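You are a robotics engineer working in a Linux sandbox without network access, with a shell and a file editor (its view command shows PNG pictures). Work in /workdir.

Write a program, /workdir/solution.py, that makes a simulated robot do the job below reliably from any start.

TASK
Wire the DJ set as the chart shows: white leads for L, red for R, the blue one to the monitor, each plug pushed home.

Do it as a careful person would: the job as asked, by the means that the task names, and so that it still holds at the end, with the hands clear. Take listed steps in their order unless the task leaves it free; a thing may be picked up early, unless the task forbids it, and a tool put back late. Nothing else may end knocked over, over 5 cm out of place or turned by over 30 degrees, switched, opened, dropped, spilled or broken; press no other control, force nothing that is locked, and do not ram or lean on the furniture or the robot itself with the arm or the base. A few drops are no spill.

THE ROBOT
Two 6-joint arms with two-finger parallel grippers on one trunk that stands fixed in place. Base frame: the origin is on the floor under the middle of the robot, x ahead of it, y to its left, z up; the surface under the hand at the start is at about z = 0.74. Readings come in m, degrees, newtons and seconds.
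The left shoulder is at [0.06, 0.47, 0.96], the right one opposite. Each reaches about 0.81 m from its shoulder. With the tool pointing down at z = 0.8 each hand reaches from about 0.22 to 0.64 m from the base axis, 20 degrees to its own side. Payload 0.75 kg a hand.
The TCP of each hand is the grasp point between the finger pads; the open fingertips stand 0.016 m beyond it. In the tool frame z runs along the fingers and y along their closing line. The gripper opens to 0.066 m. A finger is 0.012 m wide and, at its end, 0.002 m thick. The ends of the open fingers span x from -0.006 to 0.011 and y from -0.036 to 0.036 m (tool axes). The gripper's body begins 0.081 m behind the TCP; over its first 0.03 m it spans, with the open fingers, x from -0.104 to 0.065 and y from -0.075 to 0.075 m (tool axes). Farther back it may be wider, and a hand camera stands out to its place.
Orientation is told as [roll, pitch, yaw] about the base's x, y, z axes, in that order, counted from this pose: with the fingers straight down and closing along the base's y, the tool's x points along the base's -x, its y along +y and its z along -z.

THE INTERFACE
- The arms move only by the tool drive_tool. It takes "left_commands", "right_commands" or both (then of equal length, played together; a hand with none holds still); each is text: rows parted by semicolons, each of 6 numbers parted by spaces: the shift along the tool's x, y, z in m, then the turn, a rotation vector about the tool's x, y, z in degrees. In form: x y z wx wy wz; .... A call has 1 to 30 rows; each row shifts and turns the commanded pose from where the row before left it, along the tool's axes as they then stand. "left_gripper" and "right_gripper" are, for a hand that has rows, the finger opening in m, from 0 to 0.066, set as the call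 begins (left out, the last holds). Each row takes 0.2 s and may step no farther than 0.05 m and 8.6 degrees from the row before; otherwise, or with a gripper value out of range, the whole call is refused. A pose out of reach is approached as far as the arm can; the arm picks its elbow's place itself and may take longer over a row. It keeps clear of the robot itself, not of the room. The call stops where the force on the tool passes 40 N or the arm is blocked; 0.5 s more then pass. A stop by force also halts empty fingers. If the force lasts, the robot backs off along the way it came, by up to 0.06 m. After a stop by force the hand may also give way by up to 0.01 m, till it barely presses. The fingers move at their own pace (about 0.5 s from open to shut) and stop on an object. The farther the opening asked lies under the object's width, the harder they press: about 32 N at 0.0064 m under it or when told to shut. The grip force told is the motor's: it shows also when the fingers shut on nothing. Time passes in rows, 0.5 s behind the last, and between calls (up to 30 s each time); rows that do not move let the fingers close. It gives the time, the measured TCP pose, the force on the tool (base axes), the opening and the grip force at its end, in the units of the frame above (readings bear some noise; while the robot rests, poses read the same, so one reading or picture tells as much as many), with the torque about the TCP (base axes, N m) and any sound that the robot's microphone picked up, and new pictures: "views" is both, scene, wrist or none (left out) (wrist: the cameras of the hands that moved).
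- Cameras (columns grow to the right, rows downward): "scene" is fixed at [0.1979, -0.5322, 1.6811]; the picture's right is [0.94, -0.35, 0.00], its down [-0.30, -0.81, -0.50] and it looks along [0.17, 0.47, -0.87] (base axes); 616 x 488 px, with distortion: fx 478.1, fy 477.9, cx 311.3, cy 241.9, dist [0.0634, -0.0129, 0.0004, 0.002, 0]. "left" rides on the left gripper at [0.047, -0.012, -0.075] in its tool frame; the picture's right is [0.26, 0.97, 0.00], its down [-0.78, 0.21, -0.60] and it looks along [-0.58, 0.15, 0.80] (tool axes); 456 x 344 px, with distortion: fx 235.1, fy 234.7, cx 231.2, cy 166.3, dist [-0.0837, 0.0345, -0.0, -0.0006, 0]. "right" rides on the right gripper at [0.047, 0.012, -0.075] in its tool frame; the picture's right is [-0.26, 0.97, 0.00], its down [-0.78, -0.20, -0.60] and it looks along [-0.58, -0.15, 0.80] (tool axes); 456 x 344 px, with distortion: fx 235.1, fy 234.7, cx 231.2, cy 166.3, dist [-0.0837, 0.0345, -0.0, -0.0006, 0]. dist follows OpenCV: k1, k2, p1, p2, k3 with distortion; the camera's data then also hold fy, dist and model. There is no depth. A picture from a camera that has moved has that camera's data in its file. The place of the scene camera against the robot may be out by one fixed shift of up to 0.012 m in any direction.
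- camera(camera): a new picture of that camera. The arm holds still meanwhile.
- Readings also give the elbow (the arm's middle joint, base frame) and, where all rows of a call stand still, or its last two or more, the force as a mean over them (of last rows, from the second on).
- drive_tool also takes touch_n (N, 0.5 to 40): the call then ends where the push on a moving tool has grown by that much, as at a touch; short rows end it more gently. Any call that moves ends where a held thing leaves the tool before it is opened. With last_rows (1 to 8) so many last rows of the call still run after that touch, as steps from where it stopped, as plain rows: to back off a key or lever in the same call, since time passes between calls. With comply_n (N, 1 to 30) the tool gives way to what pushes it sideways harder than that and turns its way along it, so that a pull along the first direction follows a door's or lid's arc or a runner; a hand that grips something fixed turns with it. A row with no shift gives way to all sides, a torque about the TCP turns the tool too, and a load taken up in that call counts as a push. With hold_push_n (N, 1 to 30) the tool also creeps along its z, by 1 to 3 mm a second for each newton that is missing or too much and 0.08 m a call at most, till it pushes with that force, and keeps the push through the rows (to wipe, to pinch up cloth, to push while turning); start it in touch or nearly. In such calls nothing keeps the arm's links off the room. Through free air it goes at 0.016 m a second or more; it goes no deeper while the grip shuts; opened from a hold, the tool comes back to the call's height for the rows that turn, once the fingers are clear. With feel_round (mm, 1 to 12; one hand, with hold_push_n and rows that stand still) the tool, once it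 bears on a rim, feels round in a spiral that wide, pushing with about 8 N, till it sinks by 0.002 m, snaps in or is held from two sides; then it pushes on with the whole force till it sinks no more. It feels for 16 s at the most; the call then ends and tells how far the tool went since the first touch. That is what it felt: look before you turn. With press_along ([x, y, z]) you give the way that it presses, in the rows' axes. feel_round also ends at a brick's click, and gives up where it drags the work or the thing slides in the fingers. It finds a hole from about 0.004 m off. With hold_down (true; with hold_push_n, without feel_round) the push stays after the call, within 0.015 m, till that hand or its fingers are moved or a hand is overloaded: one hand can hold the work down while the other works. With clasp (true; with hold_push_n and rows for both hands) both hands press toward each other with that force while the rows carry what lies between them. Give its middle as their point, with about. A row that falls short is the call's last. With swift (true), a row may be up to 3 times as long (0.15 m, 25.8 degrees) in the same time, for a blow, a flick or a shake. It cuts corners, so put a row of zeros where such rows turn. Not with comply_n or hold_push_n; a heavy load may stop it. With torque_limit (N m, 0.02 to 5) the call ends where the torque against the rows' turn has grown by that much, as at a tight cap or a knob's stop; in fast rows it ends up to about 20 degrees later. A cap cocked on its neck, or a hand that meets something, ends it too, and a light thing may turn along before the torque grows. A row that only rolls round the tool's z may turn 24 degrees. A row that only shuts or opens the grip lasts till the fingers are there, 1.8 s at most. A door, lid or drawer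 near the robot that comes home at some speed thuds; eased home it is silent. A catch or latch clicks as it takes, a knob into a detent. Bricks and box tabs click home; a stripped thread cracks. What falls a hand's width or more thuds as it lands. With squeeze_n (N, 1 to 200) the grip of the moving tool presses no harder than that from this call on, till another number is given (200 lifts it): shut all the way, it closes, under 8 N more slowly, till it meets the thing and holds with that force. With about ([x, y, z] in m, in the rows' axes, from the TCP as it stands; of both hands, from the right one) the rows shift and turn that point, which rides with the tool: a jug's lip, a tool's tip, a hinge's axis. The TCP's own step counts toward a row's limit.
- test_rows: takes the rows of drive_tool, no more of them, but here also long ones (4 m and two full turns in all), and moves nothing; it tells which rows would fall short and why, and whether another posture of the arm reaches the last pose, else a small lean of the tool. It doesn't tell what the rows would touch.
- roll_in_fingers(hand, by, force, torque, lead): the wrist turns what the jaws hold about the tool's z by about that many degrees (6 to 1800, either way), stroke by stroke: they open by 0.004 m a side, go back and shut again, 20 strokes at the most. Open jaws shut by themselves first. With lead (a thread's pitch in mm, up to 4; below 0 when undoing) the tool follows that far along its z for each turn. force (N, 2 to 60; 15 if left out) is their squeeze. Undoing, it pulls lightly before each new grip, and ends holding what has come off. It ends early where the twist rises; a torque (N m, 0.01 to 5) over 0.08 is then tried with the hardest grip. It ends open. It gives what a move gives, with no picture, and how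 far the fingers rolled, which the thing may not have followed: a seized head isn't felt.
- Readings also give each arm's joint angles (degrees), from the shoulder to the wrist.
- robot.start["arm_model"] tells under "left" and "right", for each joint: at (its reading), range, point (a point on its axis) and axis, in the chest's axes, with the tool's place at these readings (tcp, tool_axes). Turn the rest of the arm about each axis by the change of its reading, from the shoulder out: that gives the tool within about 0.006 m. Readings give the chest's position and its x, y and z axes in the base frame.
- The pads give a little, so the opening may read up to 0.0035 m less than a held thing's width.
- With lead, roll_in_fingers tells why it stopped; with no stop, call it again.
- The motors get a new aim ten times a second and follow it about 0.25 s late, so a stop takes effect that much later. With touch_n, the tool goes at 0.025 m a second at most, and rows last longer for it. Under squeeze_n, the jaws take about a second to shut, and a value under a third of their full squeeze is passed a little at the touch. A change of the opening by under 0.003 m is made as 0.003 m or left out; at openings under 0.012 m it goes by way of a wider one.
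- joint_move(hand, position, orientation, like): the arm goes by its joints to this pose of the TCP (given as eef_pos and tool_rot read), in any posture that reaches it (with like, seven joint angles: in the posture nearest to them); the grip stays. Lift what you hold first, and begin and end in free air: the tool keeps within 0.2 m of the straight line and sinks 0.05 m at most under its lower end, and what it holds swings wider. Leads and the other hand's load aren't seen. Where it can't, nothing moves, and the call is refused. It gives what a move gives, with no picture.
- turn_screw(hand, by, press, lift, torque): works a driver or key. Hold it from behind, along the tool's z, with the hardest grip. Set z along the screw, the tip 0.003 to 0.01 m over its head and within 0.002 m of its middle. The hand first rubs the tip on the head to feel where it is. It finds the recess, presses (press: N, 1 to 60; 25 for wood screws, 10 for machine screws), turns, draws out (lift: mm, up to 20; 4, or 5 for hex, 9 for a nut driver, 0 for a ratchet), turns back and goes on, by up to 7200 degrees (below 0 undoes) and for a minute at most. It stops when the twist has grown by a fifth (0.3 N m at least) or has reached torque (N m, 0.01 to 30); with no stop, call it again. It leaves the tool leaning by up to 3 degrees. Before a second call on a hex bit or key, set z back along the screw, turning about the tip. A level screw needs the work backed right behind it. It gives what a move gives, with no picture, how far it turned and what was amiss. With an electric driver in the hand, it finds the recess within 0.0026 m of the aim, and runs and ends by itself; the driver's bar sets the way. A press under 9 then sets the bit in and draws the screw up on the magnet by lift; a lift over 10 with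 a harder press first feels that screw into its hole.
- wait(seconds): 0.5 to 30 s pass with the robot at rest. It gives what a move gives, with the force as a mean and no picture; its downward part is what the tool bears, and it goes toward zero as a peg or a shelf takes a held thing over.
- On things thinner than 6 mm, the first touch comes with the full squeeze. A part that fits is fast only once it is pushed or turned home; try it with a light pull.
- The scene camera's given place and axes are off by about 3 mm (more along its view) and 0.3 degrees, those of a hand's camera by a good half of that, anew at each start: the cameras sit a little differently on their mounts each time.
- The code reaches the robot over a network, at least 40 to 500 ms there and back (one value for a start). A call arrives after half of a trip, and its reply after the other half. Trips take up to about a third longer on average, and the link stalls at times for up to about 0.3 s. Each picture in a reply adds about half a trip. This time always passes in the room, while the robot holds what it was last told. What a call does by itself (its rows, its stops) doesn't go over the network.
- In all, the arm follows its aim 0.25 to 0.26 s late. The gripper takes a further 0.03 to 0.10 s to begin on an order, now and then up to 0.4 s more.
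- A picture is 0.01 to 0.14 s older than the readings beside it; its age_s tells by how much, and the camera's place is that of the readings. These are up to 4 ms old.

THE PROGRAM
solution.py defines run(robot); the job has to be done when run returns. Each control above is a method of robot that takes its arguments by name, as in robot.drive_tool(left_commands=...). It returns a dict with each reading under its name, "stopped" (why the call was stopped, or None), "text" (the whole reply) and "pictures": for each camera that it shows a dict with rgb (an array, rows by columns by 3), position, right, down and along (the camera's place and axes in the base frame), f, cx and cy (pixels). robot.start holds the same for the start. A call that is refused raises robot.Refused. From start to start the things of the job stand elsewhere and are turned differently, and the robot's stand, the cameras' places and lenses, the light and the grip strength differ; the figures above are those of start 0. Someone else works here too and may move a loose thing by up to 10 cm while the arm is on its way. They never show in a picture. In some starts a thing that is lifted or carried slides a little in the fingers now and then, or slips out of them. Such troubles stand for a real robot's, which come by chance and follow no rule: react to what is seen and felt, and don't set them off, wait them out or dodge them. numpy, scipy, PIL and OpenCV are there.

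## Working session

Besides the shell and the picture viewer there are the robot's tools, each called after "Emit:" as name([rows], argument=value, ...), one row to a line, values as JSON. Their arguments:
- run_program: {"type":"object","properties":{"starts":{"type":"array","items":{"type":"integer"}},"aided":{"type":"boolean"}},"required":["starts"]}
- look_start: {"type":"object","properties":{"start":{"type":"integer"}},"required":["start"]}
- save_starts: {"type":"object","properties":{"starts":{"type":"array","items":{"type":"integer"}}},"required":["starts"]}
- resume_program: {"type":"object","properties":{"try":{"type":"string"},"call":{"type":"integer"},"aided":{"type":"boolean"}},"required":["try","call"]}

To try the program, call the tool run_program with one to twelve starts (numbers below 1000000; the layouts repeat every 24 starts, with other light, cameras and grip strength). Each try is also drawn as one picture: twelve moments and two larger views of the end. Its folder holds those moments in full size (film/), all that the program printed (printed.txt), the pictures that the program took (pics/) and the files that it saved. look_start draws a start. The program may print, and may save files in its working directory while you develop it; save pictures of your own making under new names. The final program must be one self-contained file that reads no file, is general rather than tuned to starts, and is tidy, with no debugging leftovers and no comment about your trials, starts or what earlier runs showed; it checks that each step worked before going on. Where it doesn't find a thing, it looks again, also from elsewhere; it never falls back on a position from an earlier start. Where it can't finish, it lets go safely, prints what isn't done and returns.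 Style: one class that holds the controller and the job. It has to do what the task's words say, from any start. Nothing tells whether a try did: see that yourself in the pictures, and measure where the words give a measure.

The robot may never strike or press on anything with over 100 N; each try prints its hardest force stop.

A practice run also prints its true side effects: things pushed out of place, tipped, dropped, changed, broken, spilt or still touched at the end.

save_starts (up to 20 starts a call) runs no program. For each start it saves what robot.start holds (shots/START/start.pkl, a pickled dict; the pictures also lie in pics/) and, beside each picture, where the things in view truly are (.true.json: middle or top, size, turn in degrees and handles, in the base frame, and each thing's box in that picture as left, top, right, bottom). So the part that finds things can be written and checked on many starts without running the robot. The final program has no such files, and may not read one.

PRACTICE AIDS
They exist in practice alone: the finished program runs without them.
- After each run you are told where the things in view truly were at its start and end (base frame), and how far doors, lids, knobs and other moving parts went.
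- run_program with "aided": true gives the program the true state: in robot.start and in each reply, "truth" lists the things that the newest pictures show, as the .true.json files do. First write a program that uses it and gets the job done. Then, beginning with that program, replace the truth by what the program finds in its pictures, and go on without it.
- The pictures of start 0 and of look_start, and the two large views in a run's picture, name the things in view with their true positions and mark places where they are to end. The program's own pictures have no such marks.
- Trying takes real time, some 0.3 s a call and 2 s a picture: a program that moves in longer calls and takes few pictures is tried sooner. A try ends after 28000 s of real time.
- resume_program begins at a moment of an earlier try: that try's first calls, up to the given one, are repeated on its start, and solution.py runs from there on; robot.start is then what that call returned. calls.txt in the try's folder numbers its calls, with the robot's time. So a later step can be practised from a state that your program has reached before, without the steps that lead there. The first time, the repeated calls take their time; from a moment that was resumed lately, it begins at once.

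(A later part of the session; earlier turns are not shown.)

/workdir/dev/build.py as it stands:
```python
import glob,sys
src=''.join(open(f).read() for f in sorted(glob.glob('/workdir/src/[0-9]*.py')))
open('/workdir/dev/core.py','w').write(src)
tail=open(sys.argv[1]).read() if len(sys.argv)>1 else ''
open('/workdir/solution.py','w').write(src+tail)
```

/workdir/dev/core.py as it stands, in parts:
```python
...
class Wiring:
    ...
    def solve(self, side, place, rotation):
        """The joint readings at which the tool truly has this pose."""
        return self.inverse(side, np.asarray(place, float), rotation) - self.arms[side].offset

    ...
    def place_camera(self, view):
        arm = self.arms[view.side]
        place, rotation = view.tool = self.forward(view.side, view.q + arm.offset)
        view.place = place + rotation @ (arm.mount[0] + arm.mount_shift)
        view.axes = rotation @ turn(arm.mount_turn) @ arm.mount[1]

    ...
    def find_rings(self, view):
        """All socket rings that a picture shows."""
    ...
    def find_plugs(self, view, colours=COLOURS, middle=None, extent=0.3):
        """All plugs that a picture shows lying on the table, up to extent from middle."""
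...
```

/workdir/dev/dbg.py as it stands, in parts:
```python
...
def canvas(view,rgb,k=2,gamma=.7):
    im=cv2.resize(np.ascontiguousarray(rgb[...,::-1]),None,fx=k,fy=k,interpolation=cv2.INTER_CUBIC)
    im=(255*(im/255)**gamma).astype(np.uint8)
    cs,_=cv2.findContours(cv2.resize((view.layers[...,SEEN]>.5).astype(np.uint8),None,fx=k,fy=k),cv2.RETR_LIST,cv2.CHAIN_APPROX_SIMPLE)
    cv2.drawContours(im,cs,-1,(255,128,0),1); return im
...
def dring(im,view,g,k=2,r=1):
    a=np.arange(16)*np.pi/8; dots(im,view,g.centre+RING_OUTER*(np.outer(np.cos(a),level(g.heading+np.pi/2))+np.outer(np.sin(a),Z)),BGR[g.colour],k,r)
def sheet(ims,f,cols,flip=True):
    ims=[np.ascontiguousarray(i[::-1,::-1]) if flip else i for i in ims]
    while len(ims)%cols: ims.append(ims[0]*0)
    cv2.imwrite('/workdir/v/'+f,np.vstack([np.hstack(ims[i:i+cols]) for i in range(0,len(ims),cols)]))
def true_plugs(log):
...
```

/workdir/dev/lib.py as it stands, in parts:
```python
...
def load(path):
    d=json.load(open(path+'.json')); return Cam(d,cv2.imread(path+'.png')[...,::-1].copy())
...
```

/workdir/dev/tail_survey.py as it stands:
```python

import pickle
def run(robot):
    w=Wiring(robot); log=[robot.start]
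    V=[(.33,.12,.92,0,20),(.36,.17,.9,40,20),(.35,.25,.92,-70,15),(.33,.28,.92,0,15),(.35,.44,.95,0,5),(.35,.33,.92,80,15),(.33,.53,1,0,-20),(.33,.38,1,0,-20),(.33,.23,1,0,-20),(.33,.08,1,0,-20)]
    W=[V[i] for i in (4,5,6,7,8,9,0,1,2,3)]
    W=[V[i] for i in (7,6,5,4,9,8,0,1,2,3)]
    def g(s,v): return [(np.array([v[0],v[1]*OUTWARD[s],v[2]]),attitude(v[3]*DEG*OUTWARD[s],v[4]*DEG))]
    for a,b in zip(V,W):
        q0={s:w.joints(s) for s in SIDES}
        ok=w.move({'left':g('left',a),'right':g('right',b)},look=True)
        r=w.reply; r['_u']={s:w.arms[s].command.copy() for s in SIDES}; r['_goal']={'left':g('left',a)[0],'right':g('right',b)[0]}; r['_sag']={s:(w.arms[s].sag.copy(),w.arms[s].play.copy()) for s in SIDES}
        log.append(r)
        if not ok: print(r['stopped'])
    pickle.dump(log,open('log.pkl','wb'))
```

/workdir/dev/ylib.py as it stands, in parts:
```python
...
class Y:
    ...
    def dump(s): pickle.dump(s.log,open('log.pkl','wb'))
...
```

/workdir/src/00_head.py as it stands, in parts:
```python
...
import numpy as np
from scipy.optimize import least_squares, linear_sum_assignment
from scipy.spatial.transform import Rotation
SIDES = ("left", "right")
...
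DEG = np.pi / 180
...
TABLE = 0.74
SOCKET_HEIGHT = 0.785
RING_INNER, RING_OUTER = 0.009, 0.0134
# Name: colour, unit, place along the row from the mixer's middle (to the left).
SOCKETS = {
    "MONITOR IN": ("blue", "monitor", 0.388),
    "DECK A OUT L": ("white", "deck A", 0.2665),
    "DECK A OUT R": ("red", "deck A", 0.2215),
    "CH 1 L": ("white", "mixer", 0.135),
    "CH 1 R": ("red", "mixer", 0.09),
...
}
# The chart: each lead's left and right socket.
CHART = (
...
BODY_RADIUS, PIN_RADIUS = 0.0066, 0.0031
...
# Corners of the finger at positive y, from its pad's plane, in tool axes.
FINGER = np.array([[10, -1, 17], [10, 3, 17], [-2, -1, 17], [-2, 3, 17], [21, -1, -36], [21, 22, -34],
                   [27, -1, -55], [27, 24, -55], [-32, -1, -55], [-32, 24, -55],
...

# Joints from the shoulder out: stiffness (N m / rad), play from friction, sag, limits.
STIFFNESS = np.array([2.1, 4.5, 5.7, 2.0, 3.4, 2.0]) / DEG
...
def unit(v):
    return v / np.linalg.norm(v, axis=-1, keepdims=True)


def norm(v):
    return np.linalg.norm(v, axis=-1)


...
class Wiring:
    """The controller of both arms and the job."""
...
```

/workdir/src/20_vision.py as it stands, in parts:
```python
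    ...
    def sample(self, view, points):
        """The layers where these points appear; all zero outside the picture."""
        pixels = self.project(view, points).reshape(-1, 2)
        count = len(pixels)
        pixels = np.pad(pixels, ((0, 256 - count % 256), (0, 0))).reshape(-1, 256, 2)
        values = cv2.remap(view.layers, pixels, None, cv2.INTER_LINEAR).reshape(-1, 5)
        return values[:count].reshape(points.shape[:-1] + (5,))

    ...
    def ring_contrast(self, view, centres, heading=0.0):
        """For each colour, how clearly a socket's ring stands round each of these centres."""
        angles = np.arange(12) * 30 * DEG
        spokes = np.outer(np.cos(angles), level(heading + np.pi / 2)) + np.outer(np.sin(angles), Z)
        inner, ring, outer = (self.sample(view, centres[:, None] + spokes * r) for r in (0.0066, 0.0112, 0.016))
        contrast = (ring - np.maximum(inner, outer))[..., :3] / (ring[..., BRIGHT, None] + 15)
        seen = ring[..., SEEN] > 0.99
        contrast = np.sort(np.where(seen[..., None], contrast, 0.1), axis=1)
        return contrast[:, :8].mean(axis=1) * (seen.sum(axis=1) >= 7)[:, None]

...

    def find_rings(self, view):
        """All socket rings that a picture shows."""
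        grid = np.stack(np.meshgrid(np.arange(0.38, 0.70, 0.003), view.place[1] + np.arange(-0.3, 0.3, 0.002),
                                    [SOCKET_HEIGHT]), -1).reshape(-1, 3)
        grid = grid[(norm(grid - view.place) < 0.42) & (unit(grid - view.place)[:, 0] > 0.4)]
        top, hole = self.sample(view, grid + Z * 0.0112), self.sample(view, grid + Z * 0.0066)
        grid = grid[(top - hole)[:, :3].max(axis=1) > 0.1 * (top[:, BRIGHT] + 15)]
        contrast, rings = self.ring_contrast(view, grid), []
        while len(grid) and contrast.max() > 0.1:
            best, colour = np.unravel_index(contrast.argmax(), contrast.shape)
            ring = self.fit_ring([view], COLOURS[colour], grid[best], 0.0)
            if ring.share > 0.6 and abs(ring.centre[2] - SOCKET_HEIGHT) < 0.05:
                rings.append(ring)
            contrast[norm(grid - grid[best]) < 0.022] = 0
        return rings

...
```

View /workdir/v/a.png

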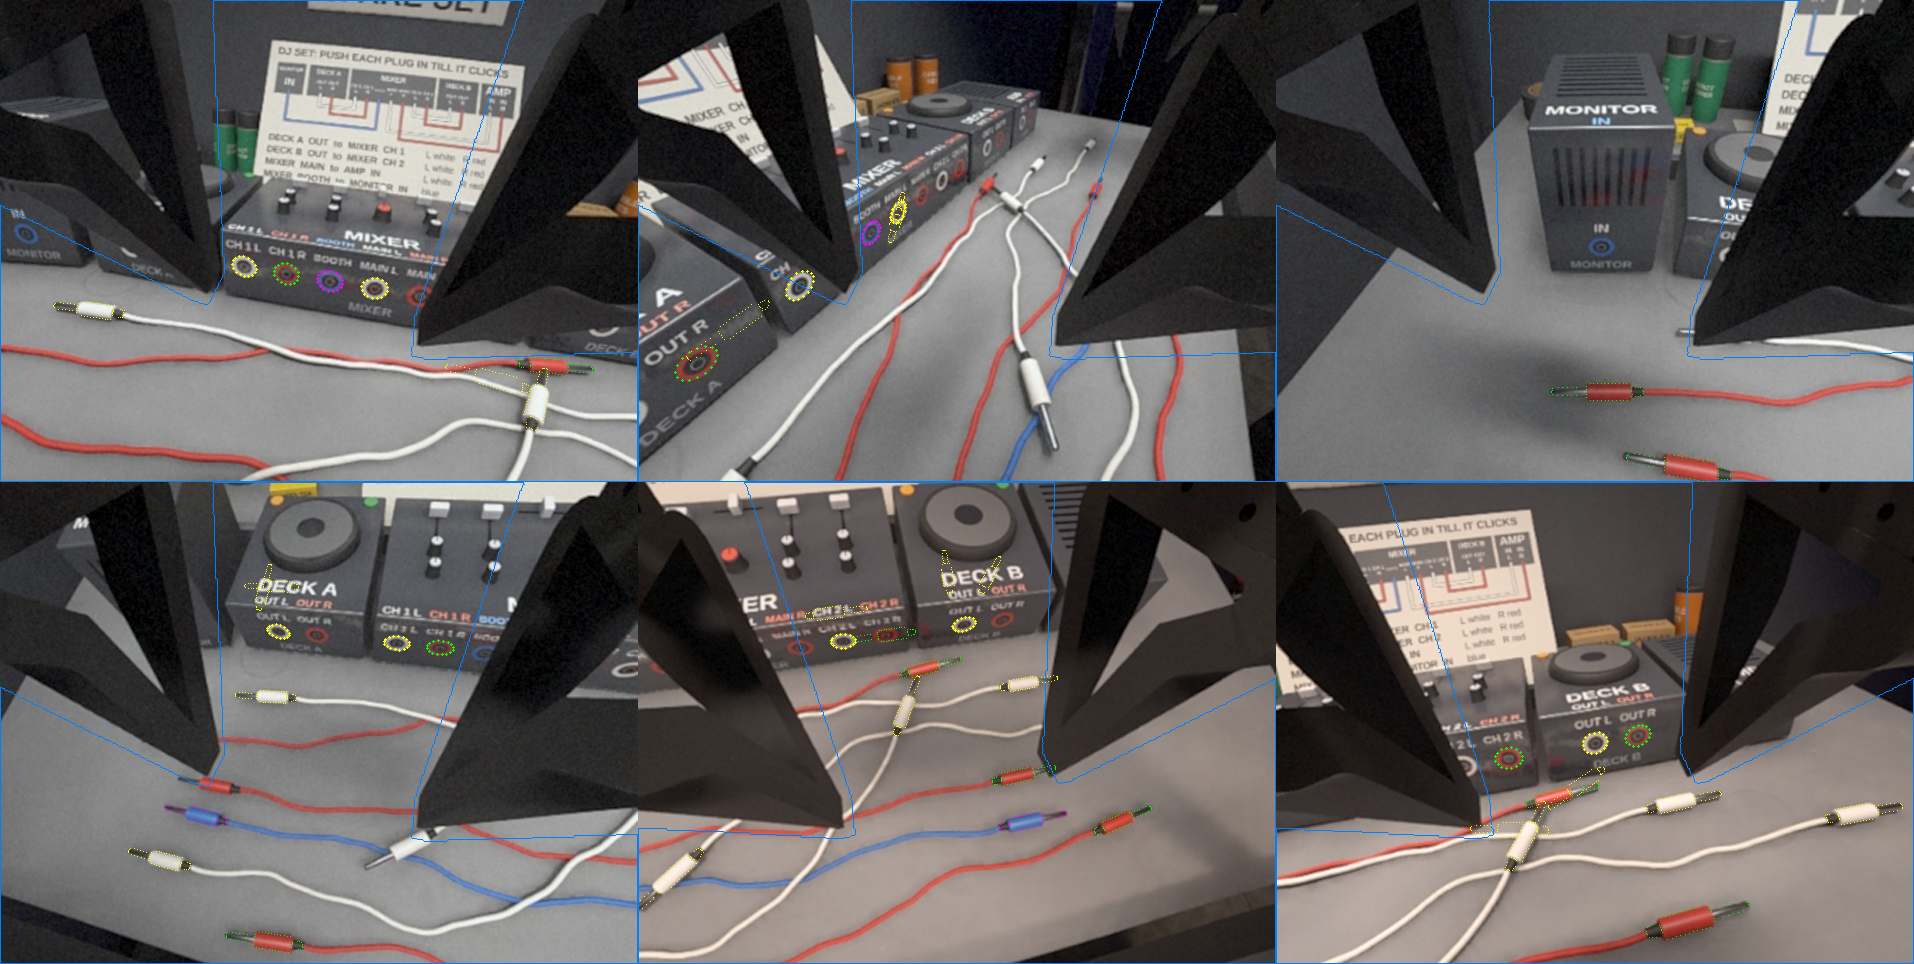

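```bash
cd /workdir/src; python3 - <<'E'
s=open('00_head.py').read()
a=s.index('FINGER = np.array'); b=s.index('# Joints from')
s=s[:a]+'''FINGER = np.array([[10, 0, 17], [10, 3, 17], [-1, 0, 16], [-1, 3, 16], [21, 7, -36], [20, 23, -34],
                   [27, 12, -55], [27, 24, -55], [-32, 2, -55], [-32, 24, -55],
                   [8, 2, -62], [18, 10, -70], [18, 24, -70], [-36, 2, -78], [-36, 24, -78]]) / 1000

'''+s[b:]
open('00_head.py','w').write(s)
E
cat > 30_calib.py <<'E'
    # ---- Calibration ----

    def row_of_sockets(self, x, y):
        return {name: np.array([x, y + along, SOCKET_HEIGHT]) for name, (_, _, along) in SOCKETS.items()}

    def sighting(self, view, centre):
        """A point in the camera's axes, which stays valid when the calibration changes."""
        return (centre - view.place) @ view.axes

    def seen_at(self, view, sighting, height):
        """Where a sighting's ray meets this height."""
        ray = view.axes @ sighting
        return view.place + ray * (height - view.place[2]) / ray[2]

    def find_row(self, rings):
        """Where the row of sockets stands: the face's x and the mixer's y that suit most rings."""
        centres = np.array([centre for _, centre in rings])
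        best, most = None, 0
        for colour, centre in rings:
            for socket_colour, _, along in SOCKETS.values():
                if socket_colour == colour:
                    row = self.row_of_sockets(centre[0], centre[1] - along)
                    gaps = norm((centres[:, None] - np.array(list(row.values()))) * [0.5, 1, 0])
                    alike = np.array([[c == s[0] for s in SOCKETS.values()] for c, _ in rings])
                    votes = (np.exp(-(gaps / 0.02)**2) * alike).max(axis=1).sum()
                    if votes > most:
                        best, most = (centre[0], centre[1] - along), votes
        return best

    def adjust(self, sightings, landmarks):
        """Fit the arms' joint offsets, the cameras' mounts and the landmarks to all sightings.

        A sighting is (view, landmark's key, point in the camera's axes, relative doubt of its range);
        a landmark is (place, doubt of that place along each axis).
        """
        keys = list(landmarks)
        guess, doubt = (np.array([landmarks[key][k] for key in keys]) for k in (0, 1))
        views = list({id(s[0]): s[0] for s in sightings}.values())
        which_view = [[id(v) for v in views].index(id(s[0])) for s in sightings]
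        which_mark = np.array([keys.index(s[1]) for s in sightings])
        seen, range_doubt = np.array([s[2] for s in sightings]), np.array([s[3] for s in sightings])
        arm_doubt = np.tile(np.repeat([0.03, 0.002, 0.004], (6, 3, 3)), 2)

        def misses(x):
            for arm, own in zip(self.arms.values(), x[:24].reshape(2, 12)):
                arm.offset, arm.mount_shift, arm.mount_turn = own[:6].copy(), own[6:9].copy(), own[9:].copy()
            for view in views:
                self.place_camera(view)
            places, axes = np.array([v.place for v in views]), np.array([v.axes for v in views])
            local = np.einsum("ni,nij->nj", x[24:].reshape(-1, 3)[which_mark] - places[which_view], axes[which_view])
            return np.column_stack([(unit(local) - unit(seen)) / 0.003,
                                    (norm(local) / norm(seen) - 1) / range_doubt])

        x = np.concatenate([np.r_[a.offset, a.mount_shift, a.mount_turn] for a in self.arms.values()] + [guess.ravel()])
        centre, scale = np.r_[np.zeros(24), guess.ravel()], np.r_[arm_doubt, doubt.ravel()]
        for tolerance in (30, 10, 5, 3, 2, 2):
            miss = misses(x)
            slope = np.zeros(miss.shape + x.shape)
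            for k in range(24):
                slope[:, :, k] = (misses(x + 1e-6 * (np.arange(len(x)) == k)) - miss) / 1e-6
            for k in range(3):
                moved = x + 1e-6 * np.r_[np.zeros(24), np.tile(np.eye(3)[k], len(keys))]
                slope[np.arange(len(miss)), :, 24 + 3 * which_mark + k] = (misses(moved) - miss) / 1e-6
            trust = np.repeat(1 / (1 + (norm(miss) / tolerance)**2), 4)
            firm = 1 / scale**2 / (1 + ((x - centre) / scale / 3)**2)
            slope = slope.reshape(-1, len(x))
            x = x - np.linalg.solve((slope.T * trust) @ slope + np.diag(firm),
                                    (slope.T * trust) @ miss.ravel() + firm * (x - centre))
        return dict(zip(keys, x[24:].reshape(-1, 3))), np.median(norm(misses(x)[:, :3]))

    def calibrate(self, views):
        """Calibrate both arms on the rings and plugs in these views and locate the sockets."""
        rings = [(view, ring, self.sighting(view, ring.centre)) for view in views for ring in self.find_rings(view)]
        plugs = [(view, plug.colour, self.sighting(view, plug.centre))
                 for view in views for plug in self.find_plugs(view) if plug.share > 0.7]
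        if len(rings) < 12:
            return False
        for gate in (0.04, 0.012, 0.006):
            centres = [self.seen_at(view, sighting, SOCKET_HEIGHT) for view, _, sighting in rings]
            row = self.row_of_sockets(*self.find_row([(r[1].colour, c) for r, c in zip(rings, centres)]))
            landmarks = {name: (place, [0.1, 0.1, 0.002]) for name, place in row.items()}
            sightings = []
            for (view, ring, sighting), centre in zip(rings, centres):
                name = min((n for n in SOCKETS if SOCKETS[n][0] == ring.colour), key=lambda n: norm(row[n] - centre))
                loose = SOCKETS[name][1] in ("monitor", "amp")
                if norm((row[name] - centre) * [0.5, 1, 0]) < (0.07 if loose else max(gate, 0.015)):
                    sightings.append((view, name, sighting, 0.05))
            for view, colour, sighting in plugs if gate < 0.02 else ():
                centre = self.seen_at(view, sighting, TABLE + BODY_RADIUS)
                key = next((k for k in landmarks if k[0] == colour and norm(landmarks[k][0] - centre) < gate),
                           (colour, len(landmarks)))
                landmarks.setdefault(key, (centre, [0.1, 0.1, 0.0007]))
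                sightings.append((view, key, sighting, 1.0))
            places, residue = self.adjust(sightings, landmarks)
        self.sightings, self.places, self.residue = sightings, places, residue
        return residue < 2

E
cat > /workdir/dev/t7.py <<'E'
from dbg import *
import sys
for s in sys.argv[1:]:
    L=pickle.load(open(f'../runs/011_start{s}/log.pkl','rb')); w=Wiring(Record(start=L[0])); V=[]
    for r in L:
        w.reply=r; V+=[w.view(h) for h in SIDES]
    t=time.time(); ok=w.calibrate(V); T=true_plugs(L)
    print(s,ok,'res %.2f'%w.residue,'t %.1f'%(time.time()-t),'n',len(w.sightings),'rings',sum(isinstance(x[1],str) for x in w.sightings),'range ratio %.3f'%np.median([norm(w.places[k]-v.place)/norm(p) for v,k,p,_ in w.sightings if isinstance(k,str)]))
    for h in SIDES: a=w.arms[h]; print('  ',a.offset/DEG,a.mount_shift*1000,a.mount_turn/DEG)
    P=np.array([w.places[n] for n in SOCKETS]); yc=np.median(P[3:10,1]-[SOCKETS[n][2] for n in list(SOCKETS)[3:10]])
    print('   x',(P[:,0]*1000).round(1),'\n   y',((P[:,1]-yc)*1000).round(1),round(yc,3),'\n   z',(P[:,2]*1000).round(1))
    E=[min((p-t.centre for t in T),key=norm) for k,p in w.places.items() if not isinstance(k,str) and sum(x[1]==k for x in w.sightings)>1]; E=np.array([e for e in E if norm(e)<.012])*1000
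    print('   plug err mean',E.mean(0),'sd',E.std(0),len(E))
E
cd /workdir/dev; python3 build.py tail_survey.py; python3 t7.py 19 2 12 18
```

```text
19 True res 0.24 t 9.2 n 119 rings 45 range ratio 0.965
   [ 1.2   0.59 -0.53 -3.44 -1.01 -1.09] [ 1.34 -0.78 -0.89] [-0.27 -0.06  0.02]
   [-0.11 -0.23  0.34 -0.7  -0.9  -2.58] [ 2.7  -0.66 -3.2 ] [ 0.15  0.06 -0.02]
   x [526.9 529.7 529.1 529.  528.9 529.  528.9 527.8 529.4 528.5 528.7 528.3 528.3 527.9] 
   y [ 386.7  268.1  222.9  135.1   90.    45.1    0.   -45.6  -91.6 -136.8 -224.9 -270.  -375.1 -419.9] 0.07 
   z [785.  783.4 784.2 784.4 784.5 784.4 784.6 785.2 784.2 784.5 784.4 784.7 784.5 784.7]
   plug err mean [ 3.99 -0.66 -0.84] sd [0.82 1.23 1.3 ] 10
2 True res 0.34 t 8.9 n 114 rings 45 range ratio 0.951
   [ 0.    0.4  -0.32 -0.85  2.05  2.22] [-1.17 -0.1   2.31] [-0.13 -0.05 -0.03]
   [-0.06 -0.59  0.63  1.43 -0.36 -0.95] [0.37 0.6  0.85] [-0.02 -0.11 -0.02]
   x [517.1 522.4 521.1 521.9 521.4 523.  522.7 522.9 523.6 523.4 524.4 524.7 525.1 524.6] 
   y [ 385.9  262.1  216.6  129.    83.5   45.     0.4  -44.7  -90.  -135.3 -223.4 -268.8 -373.9 -418.9] -0.024 
   z [783.7 783.4 784.3 783.7 784.1 784.8 784.8 784.7 784.6 784.6 784.4 784.5 784.6 785.2]
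   plug err mean [-2.83  1.84 -0.68] sd [1.43 2.29 1.14] 11
12 True res 0.27 t 10.2 n 93 rings 26 range ratio 0.966
   [-1.07  0.16  0.21  4.31 -0.15 -2.8 ] [ 0.34  0.09 -0.29] [-0.02  0.05  0.04]
   [-4.39 -0.1   0.12  1.3  -4.82  2.09] [-2.39  0.01  3.59] [ 0.05 -0.13  0.03]
   x [510.  510.  510.  510.  510.  510.  526.2 523.  520.2 517.4 511.  508.2 500.8 497.2] 
   y [ 388.   266.5  221.5  135.    90.    45.    -0.   -44.9  -89.4 -134.5 -222.7 -268.  -373.3 -418.4] -0.009 
   z [785.  785.  785.  785.  785.  785.  784.8 784.8 784.7 784.5 784.5 784.2 784.4 784.8]
   plug err mean [-3.43 -3.98 -0.64] sd [0.71 0.97 0.5 ] 7
18 True res 0.28 t 8.6 n 113 rings 50 range ratio 0.973
   [ 0.14 -0.14  0.06 -0.02 -2.25 -0.65] [ 2.23  0.1  -1.07] [ 0.01 -0.14  0.  ]
   [ 0.86  0.2  -0.17 -3.11 -1.12  2.06] [ 2.66  0.86 -2.7 ] [ 0.1  -0.    0.03]
   x [584.1 584.4 583.5 584.  582.5 581.1 582.3 581.8 582.6 581.1 581.6 581.  581.5 581.1] 
   y [ 391.   268.2  223.1  135.8   90.1   44.8    0.1  -45.   -90.1 -135.1 -222.6 -267.4 -372.7 -417.8] 0.118 
   z [785.2 784.5 784.7 784.2 785.2 785.5 784.5 784.5 784.  784.9 784.3 784.4 783.6 783.6]
   plug err mean [ 7.38 -1.19 -0.31] sd [1.35 0.5  0.23] 10
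```

```bash
cd /workdir/src; python3 - <<'E'
s=open('00_head.py').read()
s=s.replace('RING_INNER, RING_OUTER = 0.009, 0.0134','RING_INNER, RING_OUTER = 0.0086, 0.013')
s=s.replace('0.2665','0.2675').replace('0.2215','0.2225').replace('0.3715','0.373').replace('0.4165','0.418')
s=s.replace('''# The chart''','''# How far each unit may stand from its place in the row.
UNIT_DOUBT = {"monitor": 0.04, "deck A": 0.002, "mixer": 0.0, "deck B": 0.002, "amp": 0.04}
# The chart''')
open('00_head.py','w').write(s)
s=open('20_vision.py').read()
s=s.replace('(0.0066, 0.0112, 0.016)','(0.0063, 0.0108, 0.0156)').replace('grid + Z * 0.0112), self.sample(view, grid + Z * 0.0066)','grid + Z * 0.0108), self.sample(view, grid + Z * 0.0063)')
s=s.replace('''    def find_rings(self, view):
        """All socket rings that a picture shows."""''','''    def find_rings(self, view, heights=(0.0,)):
        """All socket rings that a picture shows, at these heights over the expected one."""''')
s=s.replace("[SOCKET_HEIGHT]), -1).reshape(-1, 3)","np.add(heights, SOCKET_HEIGHT)), -1).reshape(-1, 3)")
s=s.replace("contrast[norm(grid - grid[best]) < 0.022] = 0","contrast[norm(np.cross(grid - view.place, unit(grid[best] - view.place))) < 0.016] = 0")
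s=s.replace("abs(ring.centre[2] - SOCKET_HEIGHT) < 0.05:","abs(ring.centre[2] - grid[best, 2]) < 0.03:")
open('20_vision.py','w').write(s)
E
cat > 30_calib.py <<'E'
    # ---- Calibration ----

    @staticmethod
    def sighting(view, centre):
        """A point in the camera's axes, which stays valid when the calibration changes."""
        return (centre - view.place) @ view.axes

    @staticmethod
    def seen_at(view, sighting, height):
        """Where a sighting's ray meets this height."""
        ray = view.axes @ sighting
        return view.place + ray * (height - view.place[2]) / ray[2]

    @staticmethod
    def find_row(rings, near=None):
        """The places of all sockets in the row that suits most of these (colour, centre) rings."""
        along = np.outer([s[2] for s in SOCKETS.values()], Y)
        centres = np.array([centre for _, centre in rings])
        alike = np.array([[colour == s[0] for s in SOCKETS.values()] for colour, _ in rings])
        rows = [centres[i] - along[k] + along for i, k in np.argwhere(alike)]
        if near is not None:
            rows = [row for row in rows if abs(row[0, 1] - near[0, 1]) < 0.045] + [near]
        return max(rows, key=lambda row: (
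            np.exp(-(norm((centres[:, None] - row) * [0.5, 1, 0]) / 0.02)**2) * alike).max(axis=1).sum())

    def adjust(self, sightings, landmarks):
        """Fit the arms' joint offsets, the cameras' mounts and the landmarks to all sightings.

        The landmarks are the sockets in their row, then plugs on the table.  A sighting is (view,
        landmark's index, point in the camera's axes, relative doubt of its range).
        """
        views = list({id(s[0]): s[0] for s in sightings}.values())
        which_view = [[id(v) for v in views].index(id(s[0])) for s in sightings]
        which_mark, seen, range_doubt = (np.array([s[k] for s in sightings]) for k in (1, 2, 3))
        units = np.array([s[1] for s in SOCKETS.values()])
        loose = np.array([UNIT_DOUBT[u] for u in units])
        in_row = 0.1**2 + (units[:, None] == units) * loose**2 + np.diag((0.0003 + 0.1 * loose)**2)
        in_row = np.kron(in_row, np.diag([1, 1, 0])) + np.kron(0.002**2 + np.eye(len(units)) * 0.0003**2, np.outer(Z, Z))
        arm_doubt = np.tile(np.repeat([0.04, 0.0015, 0.003], (6, 3, 3)), 2)
        plug_doubt = np.tile([0.1, 0.1, 0.0007], len(landmarks) - len(units))
        whiten = block_diag(np.diag(1 / arm_doubt), np.linalg.inv(np.linalg.cholesky(in_row)), np.diag(1 / plug_doubt))

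        def misses(x):
            for arm, own in zip(self.arms.values(), x[:24].reshape(2, 12)):
                arm.offset, arm.mount_shift, arm.mount_turn = own[:6].copy(), own[6:9].copy(), own[9:].copy()
            for view in views:
                self.place_camera(view)
            places, axes = np.array([v.place for v in views]), np.array([v.axes for v in views])
            local = np.einsum("ni,nij->nj", x[24:].reshape(-1, 3)[which_mark] - places[which_view], axes[which_view])
            return np.column_stack([(unit(local) - unit(seen)) / 0.002,
                                    (norm(local) / norm(seen) - 1) / range_doubt])

        expected = np.r_[np.zeros(24), np.ravel(landmarks)]
        x = expected.copy()
        x[:24] = np.concatenate([np.r_[a.offset, a.mount_shift, a.mount_turn] for a in self.arms.values()])
        for tolerance in (40, 15, 6, 3, 2, 1.5, 1.5):
            miss, bias = misses(x), whiten @ (x - expected)
            slope = np.zeros(miss.shape + x.shape)
            for k in range(24):
                slope[:, :, k] = (misses(x + 1e-6 * (np.arange(len(x)) == k)) - miss) / 1e-6
            for k in range(3):
                moved = x + 1e-6 * np.r_[np.zeros(24), np.tile(np.eye(3)[k], len(landmarks))]
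                slope[np.arange(len(miss)), :, 24 + 3 * which_mark + k] = (misses(moved) - miss) / 1e-6
            slope, miss_size = np.vstack([slope.reshape(-1, len(x)), whiten]), np.repeat(norm(miss), 4)
            trust = 1 / (1 + np.r_[miss_size / tolerance, bias / 3]**2)
            x -= np.linalg.solve((slope.T * trust) @ slope, (slope.T * trust) @ np.r_[miss.ravel(), bias])
        return x[24:].reshape(-1, 3), np.median(norm(misses(x)[:, :3]))

    def match_rings(self, rings, gate):
        """Name the (view, colour, sighting) rings; their sightings for adjust, and the row."""
        placed = [(colour, self.seen_at(view, sighting, SOCKET_HEIGHT)) for view, colour, sighting in rings]
        row, sightings = self.find_row(placed), []
        for side in SIDES:
            own = [k for k, ring in enumerate(rings) if ring[0].side == side]
            own_row = self.find_row([placed[k] for k in own], row)
            for k in own:
                gaps = [norm((place - placed[k][1]) * [0.5, 1, 0]) + (colour != placed[k][0])
                        for place, (colour, _, _) in zip(own_row, SOCKETS.values())]
                index = int(np.argmin(gaps))
                if gaps[index] < gate + 1.5 * UNIT_DOUBT[list(SOCKETS.values())[index][1]]:
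                    sightings.append((rings[k][0], index, rings[k][2], 0.03))
        return sightings, list(row)

    def calibrate(self, views):
        """Calibrate both arms on the rings and plugs in these views and locate the sockets."""
        for heights, gate in (((-0.04, -0.02, 0, 0.02, 0.04), 0.04), ((-0.008, 0.008), 0.02)):
            rings = [(view, ring.colour, self.sighting(view, ring.centre))
                     for view in views for ring in self.find_rings(view, heights)]
            if min(sum(ring[0].side == side for ring in rings) for side in SIDES) < 8:
                return False
            self.adjust(*self.match_rings(rings, gate))
        plugs = [(view, plug.colour, self.sighting(view, plug.centre))
                 for view in views for plug in self.find_plugs(view) if plug.share > 0.75]
        for gate in (0.012, 0.005):
            sightings, landmarks = self.match_rings(rings, 0.012)
            colours = [None] * len(landmarks)
            for view, colour, sighting in plugs:
                centre = self.seen_at(view, sighting, TABLE + BODY_RADIUS)
                gaps = [norm(place - centre) + (colour != c) for place, c in zip(landmarks, colours)] + [gate]
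                sightings.append((view, int(np.argmin(gaps)), sighting, 1.0))
                if min(gaps) == gate:
                    landmarks.append(centre)
                    colours.append(colour)
            places, residue = self.adjust(sightings, landmarks)
        self.sightings, self.places, self.residue = sightings, places, residue
        return residue < 2

E
sed -i 's/^from scipy.optimize import least_squares, linear_sum_assignment/from scipy.linalg import block_diag\nfrom scipy.optimize import linear_sum_assignment/' 00_head.py
cat > /workdir/dev/t7.py <<'E'
from dbg import *
import sys
for s in sys.argv[1:]:
    L=pickle.load(open(f'../runs/011_start{s}/log.pkl','rb')); w=Wiring(Record(start=L[0])); V=[]
    for r in L:
        w.reply=r; V+=[w.view(h) for h in SIDES]
    t=time.time(); ok=w.calibrate(V); T=true_plugs(L)
    print(s,ok,'res %.2f'%w.residue,'t %.1f'%(time.time()-t),'n',len(w.sightings),'rings',[sum(x[1]==k for x in w.sightings) for k in range(14)],'range ratio %.3f'%np.median([norm(w.places[k]-v.place)/norm(p) for v,k,p,_ in w.sightings if k<14]))
    print('  ',*[(w.arms[h].offset/DEG).round(1) for h in SIDES],*[(w.arms[h].mount_shift*1000).round(1) for h in SIDES])
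    P=w.places[:14]; d=(P-P[6]-np.outer([s[2] for s in SOCKETS.values()],Y))*1000
    E=[min((p-t.centre for t in T),key=norm) for k,p in enumerate(w.places) if k>=14 and sum(x[1]==k for x in w.sightings)>1]; E=np.array([e for e in E if norm(e)<.012])*1000
    print('  ',P[6]*1000,'mon/dA/dB/amp',*d[[0,1,11,12,13],:2].round(1),'plug err',E.mean(0).round(1),'sd',E.std(0).round(1),len(E))
    pickle.dump({h:(a.offset,a.mount_shift,a.mount_turn) for h,a in w.arms.items()}|{'places':w.places},open(f'cal{s}.pkl','wb'))
E
cd /workdir/dev; python3 build.py tail_survey.py; export OMP_NUM_THREADS=1 OPENBLAS_NUM_THREADS=1; (python3 t7.py 19 2 12 18 3 > /tmp/a.txt 2>&1 &  python3 t7.py 6 8 11 16 23 >/tmp/b.txt 2>&1; wait); cat /tmp/a.txt /tmp/b.txt
```

```text
19 True res 0.35 t 10.5 n 123 rings [1, 5, 5, 6, 3, 4, 4, 4, 4, 2, 4, 3, 5, 5] range ratio 0.985
   [ 1.3  0.7 -0.6 -3.4 -0.9 -1. ] [ 0.1 -0.   0.3 -0.7 -0.9 -2.6] [ 1.5 -0.4 -0.9] [ 2.5 -0.7 -3.3]
   [527.29  69.84 783.08] mon/dA/dB/amp [-9.6  6.9] [0.5 0.1] [ 0.1 -0.6] [ 0.4 -0.1] [ 0.3 -0.1] plug err [ 2.5 -0.1 -0.9] sd [0.7 0.7 1.4] 10
2 True res 0.37 t 9.7 n 120 rings [5, 6, 3, 4, 3, 3, 2, 3, 4, 3, 6, 5, 6, 3] range ratio 0.982
   [-0.1  0.5 -0.3 -0.8  2.2  2.3] [-0.3 -0.2  0.6  1.5 -0.3 -0.9] [-1.1  0.3  2.3] [-0.2  0.2  1. ]
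   [522.16 -27.5  782.74] mon/dA/dB/amp [-5.9  3.7] [-0.7  0.4] [ 0.6 -0.3] [1.  0.1] [1.  0.4] plug err [-3.8  2.1 -0.6] sd [0.9 0.5 0.6] 11
12 True res 0.58 t 11.5 n 113 rings [0, 5, 4, 4, 4, 2, 3, 2, 4, 4, 8, 4, 5, 2] range ratio 0.978
   [-2.5  0.6 -0.6  4.2  0.1 -3.1] [ 0.3 -0.1  0.7  1.4 -4.8  2.4] [ 0.6 -1.2 -1.3] [-3.2 -0.9  3.3]
   [483.64  22.14 782.44] mon/dA/dB/amp [-6.9  3.3] [-9.9  6.4] [1.7 0.4] [2.7 1.1] [3. 2.] plug err [ 7.5  1.2 -0.5] sd [3.1 1.4 0.4] 11
18 True res 0.43 t 9.4 n 114 rings [3, 5, 5, 5, 4, 4, 3, 4, 3, 3, 3, 3, 5, 5] range ratio 0.987
   [ 0.2 -0.4  0.4  0.  -2.4 -0.6] [ 0.9  0.2 -0.2 -3.1 -1.1  2.1] [ 1.7  0.3 -0.8] [ 2.6  0.6 -3.4]
   [581.32 119.04 783.73] mon/dA/dB/amp [1.8 2.1] [1.1 0.1] [-0.6 -0.2] [-0.9  0.1] [-1.1  0.1] plug err [ 6.2 -0.9 -0.3] sd [0.9 0.4 0.1] 10
3 True res 0.24 t 11.2 n 121 rings [3, 6, 6, 5, 4, 4, 4, 3, 2, 4, 4, 4, 5, 3] range ratio 0.988
   [ 0.1 -0.3  0.9 -0.4 -1.3  1.8] [ 0.6  0.   0.3 -1.6 -0.6 -3. ] [ 0.7  1.1 -0.6] [ 2.2  0.6 -2. ]
   [525.71  69.96 783.27] mon/dA/dB/amp [-0.5  2.1] [-0.   0.2] [ 0. -0.] [-30.8  -6.9] [-35.8  -6.7] plug err [ 0.6 -0.2 -0.4] sd [0.5 0.3 0.1] 10
6 True res 0.30 t 9.8 n 120 rings [3, 6, 6, 7, 4, 5, 4, 3, 3, 3, 3, 3, 5, 6] range ratio 0.982
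   [ 0.6 -0.1  0.4 -0.7 -0.4 -3. ] [-1.7  0.2 -0.2  2.8  3.4 -0.3] [-1.2  1.1  1.6] [1.7 2.4 0.4]
   [522.45  67.32 783.41] mon/dA/dB/amp [2.1 2. ] [1.3 0.1] [-2.1 -1. ] [-3.4 -1.4] [-4.  -1.6] plug err [-2.8 -2.2 -0.9] sd [2.4 0.6 1.7] 10
8 True res 0.38 t 10.6 n 122 rings [6, 7, 5, 6, 4, 3, 4, 2, 4, 2, 4, 4, 3, 2] range ratio 0.989
   [-0.8  0.3 -0.3  0.3  0.  -4.4] [ 0.9  0.1  0.1 -0.7 -3.4 -1.9] [ 2.3  0.  -2.1] [-1.1 -0.   0.6]
   [531.31 -26.72 783.45] mon/dA/dB/amp [-2.1  2.9] [-1.1  0.5] [ 1.8 -0.1] [-19.5  -1.7] [-24.1  -1.3] plug err [ 6.6  2.3 -0.4] sd [2.2 0.8 0.1] 10
11 True res 0.36 t 11.0 n 129 rings [3, 7, 4, 4, 4, 2, 3, 4, 6, 4, 7, 5, 6, 3] range ratio 0.985
   [ 1.2  0.1  0.3 -1.5 -2.2  3.9] [-0.4  0.3 -0.1 -0.6  1.4 -2.7] [ 2.2  2.2 -1.5] [-1.5  2.  -1.2]
   [524.34 -33.41 783.26] mon/dA/dB/amp [-52.8   4.9] [ 2.  -0.5] [-1.6 -0.7] [-2.5 -0.4] [-3.  -0.5] plug err [-0.4 -2.2 -0.4] sd [2.5 1.  0.1] 12
16 True res 0.47 t 9.7 n 121 rings [5, 5, 5, 5, 4, 4, 4, 4, 3, 3, 5, 5, 5, 3] range ratio 0.983
   [ 0.7  0.  -0.2 -2.8 -2.3  0.4] [ 0.7 -0.1  0.2 -1.  -3.7  0.9] [ 0.7 -2.  -0.7] [ 0.7  1.3 -1.4]
   [535.58 -27.34 784.85] mon/dA/dB/amp [-38.6   5.6] [0.2 0.5] [ 1.7 -0.3] [ 2.5 -0. ] [2.7 0.2] plug err [10.9  2.4 -0.4] sd [0.4 0.8 0.4] 6
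23 True res 0.32 t 9.6 n 116 rings [0, 3, 4, 6, 5, 5, 4, 3, 4, 2, 4, 2, 5, 5] range ratio 0.993
   [ 1.  -0.2  0.4 -1.3 -1.9 -2.1] [-0.9  0.2 -0.2  0.4  1.3 -3. ] [-0.7  0.9 -1.4] [-0.5  0.8  0.1]
   [577.22 166.75 783.58] mon/dA/dB/amp [ 0. -0.] [ 1.1 -0. ] [-1.5 -1.4] [-22.6  -1.8] [-26.9  -1.8] plug err [ 2.3 -3.  -0.7] sd [1.6 0.7 1.1] 11
```

```bash
cd /workdir/dev; cat > t8.py <<'E'
from dbg import *
ims=[]
for s,lst in [(11,[('left',5),('left',8),('left',2)]),(12,[('left',5),('left',8),('left',2)]),(23,[('left',5),('left',8),('left',2)])]:
    L=pickle.load(open(f'../runs/011_start{s}/log.pkl','rb')); w=Wiring(Record(start=L[0])); c=pickle.load(open(f'cal{s}.pkl','rb'))
    for h in SIDES: a=w.arms[h]; a.offset,a.mount_shift,a.mount_turn=c[h]
    for h,i in lst:
        r=w.reply=L[i]; v=w.view(h); im=canvas(v,r['pictures'][h]['rgb'],1.3)
        for g in w.find_rings(v): dring(im,v,g,1.3,1)
        ims.append(im)
sheet(ims,'a.png',3)
E
python3 t8.py
```

```text
(no output)
```

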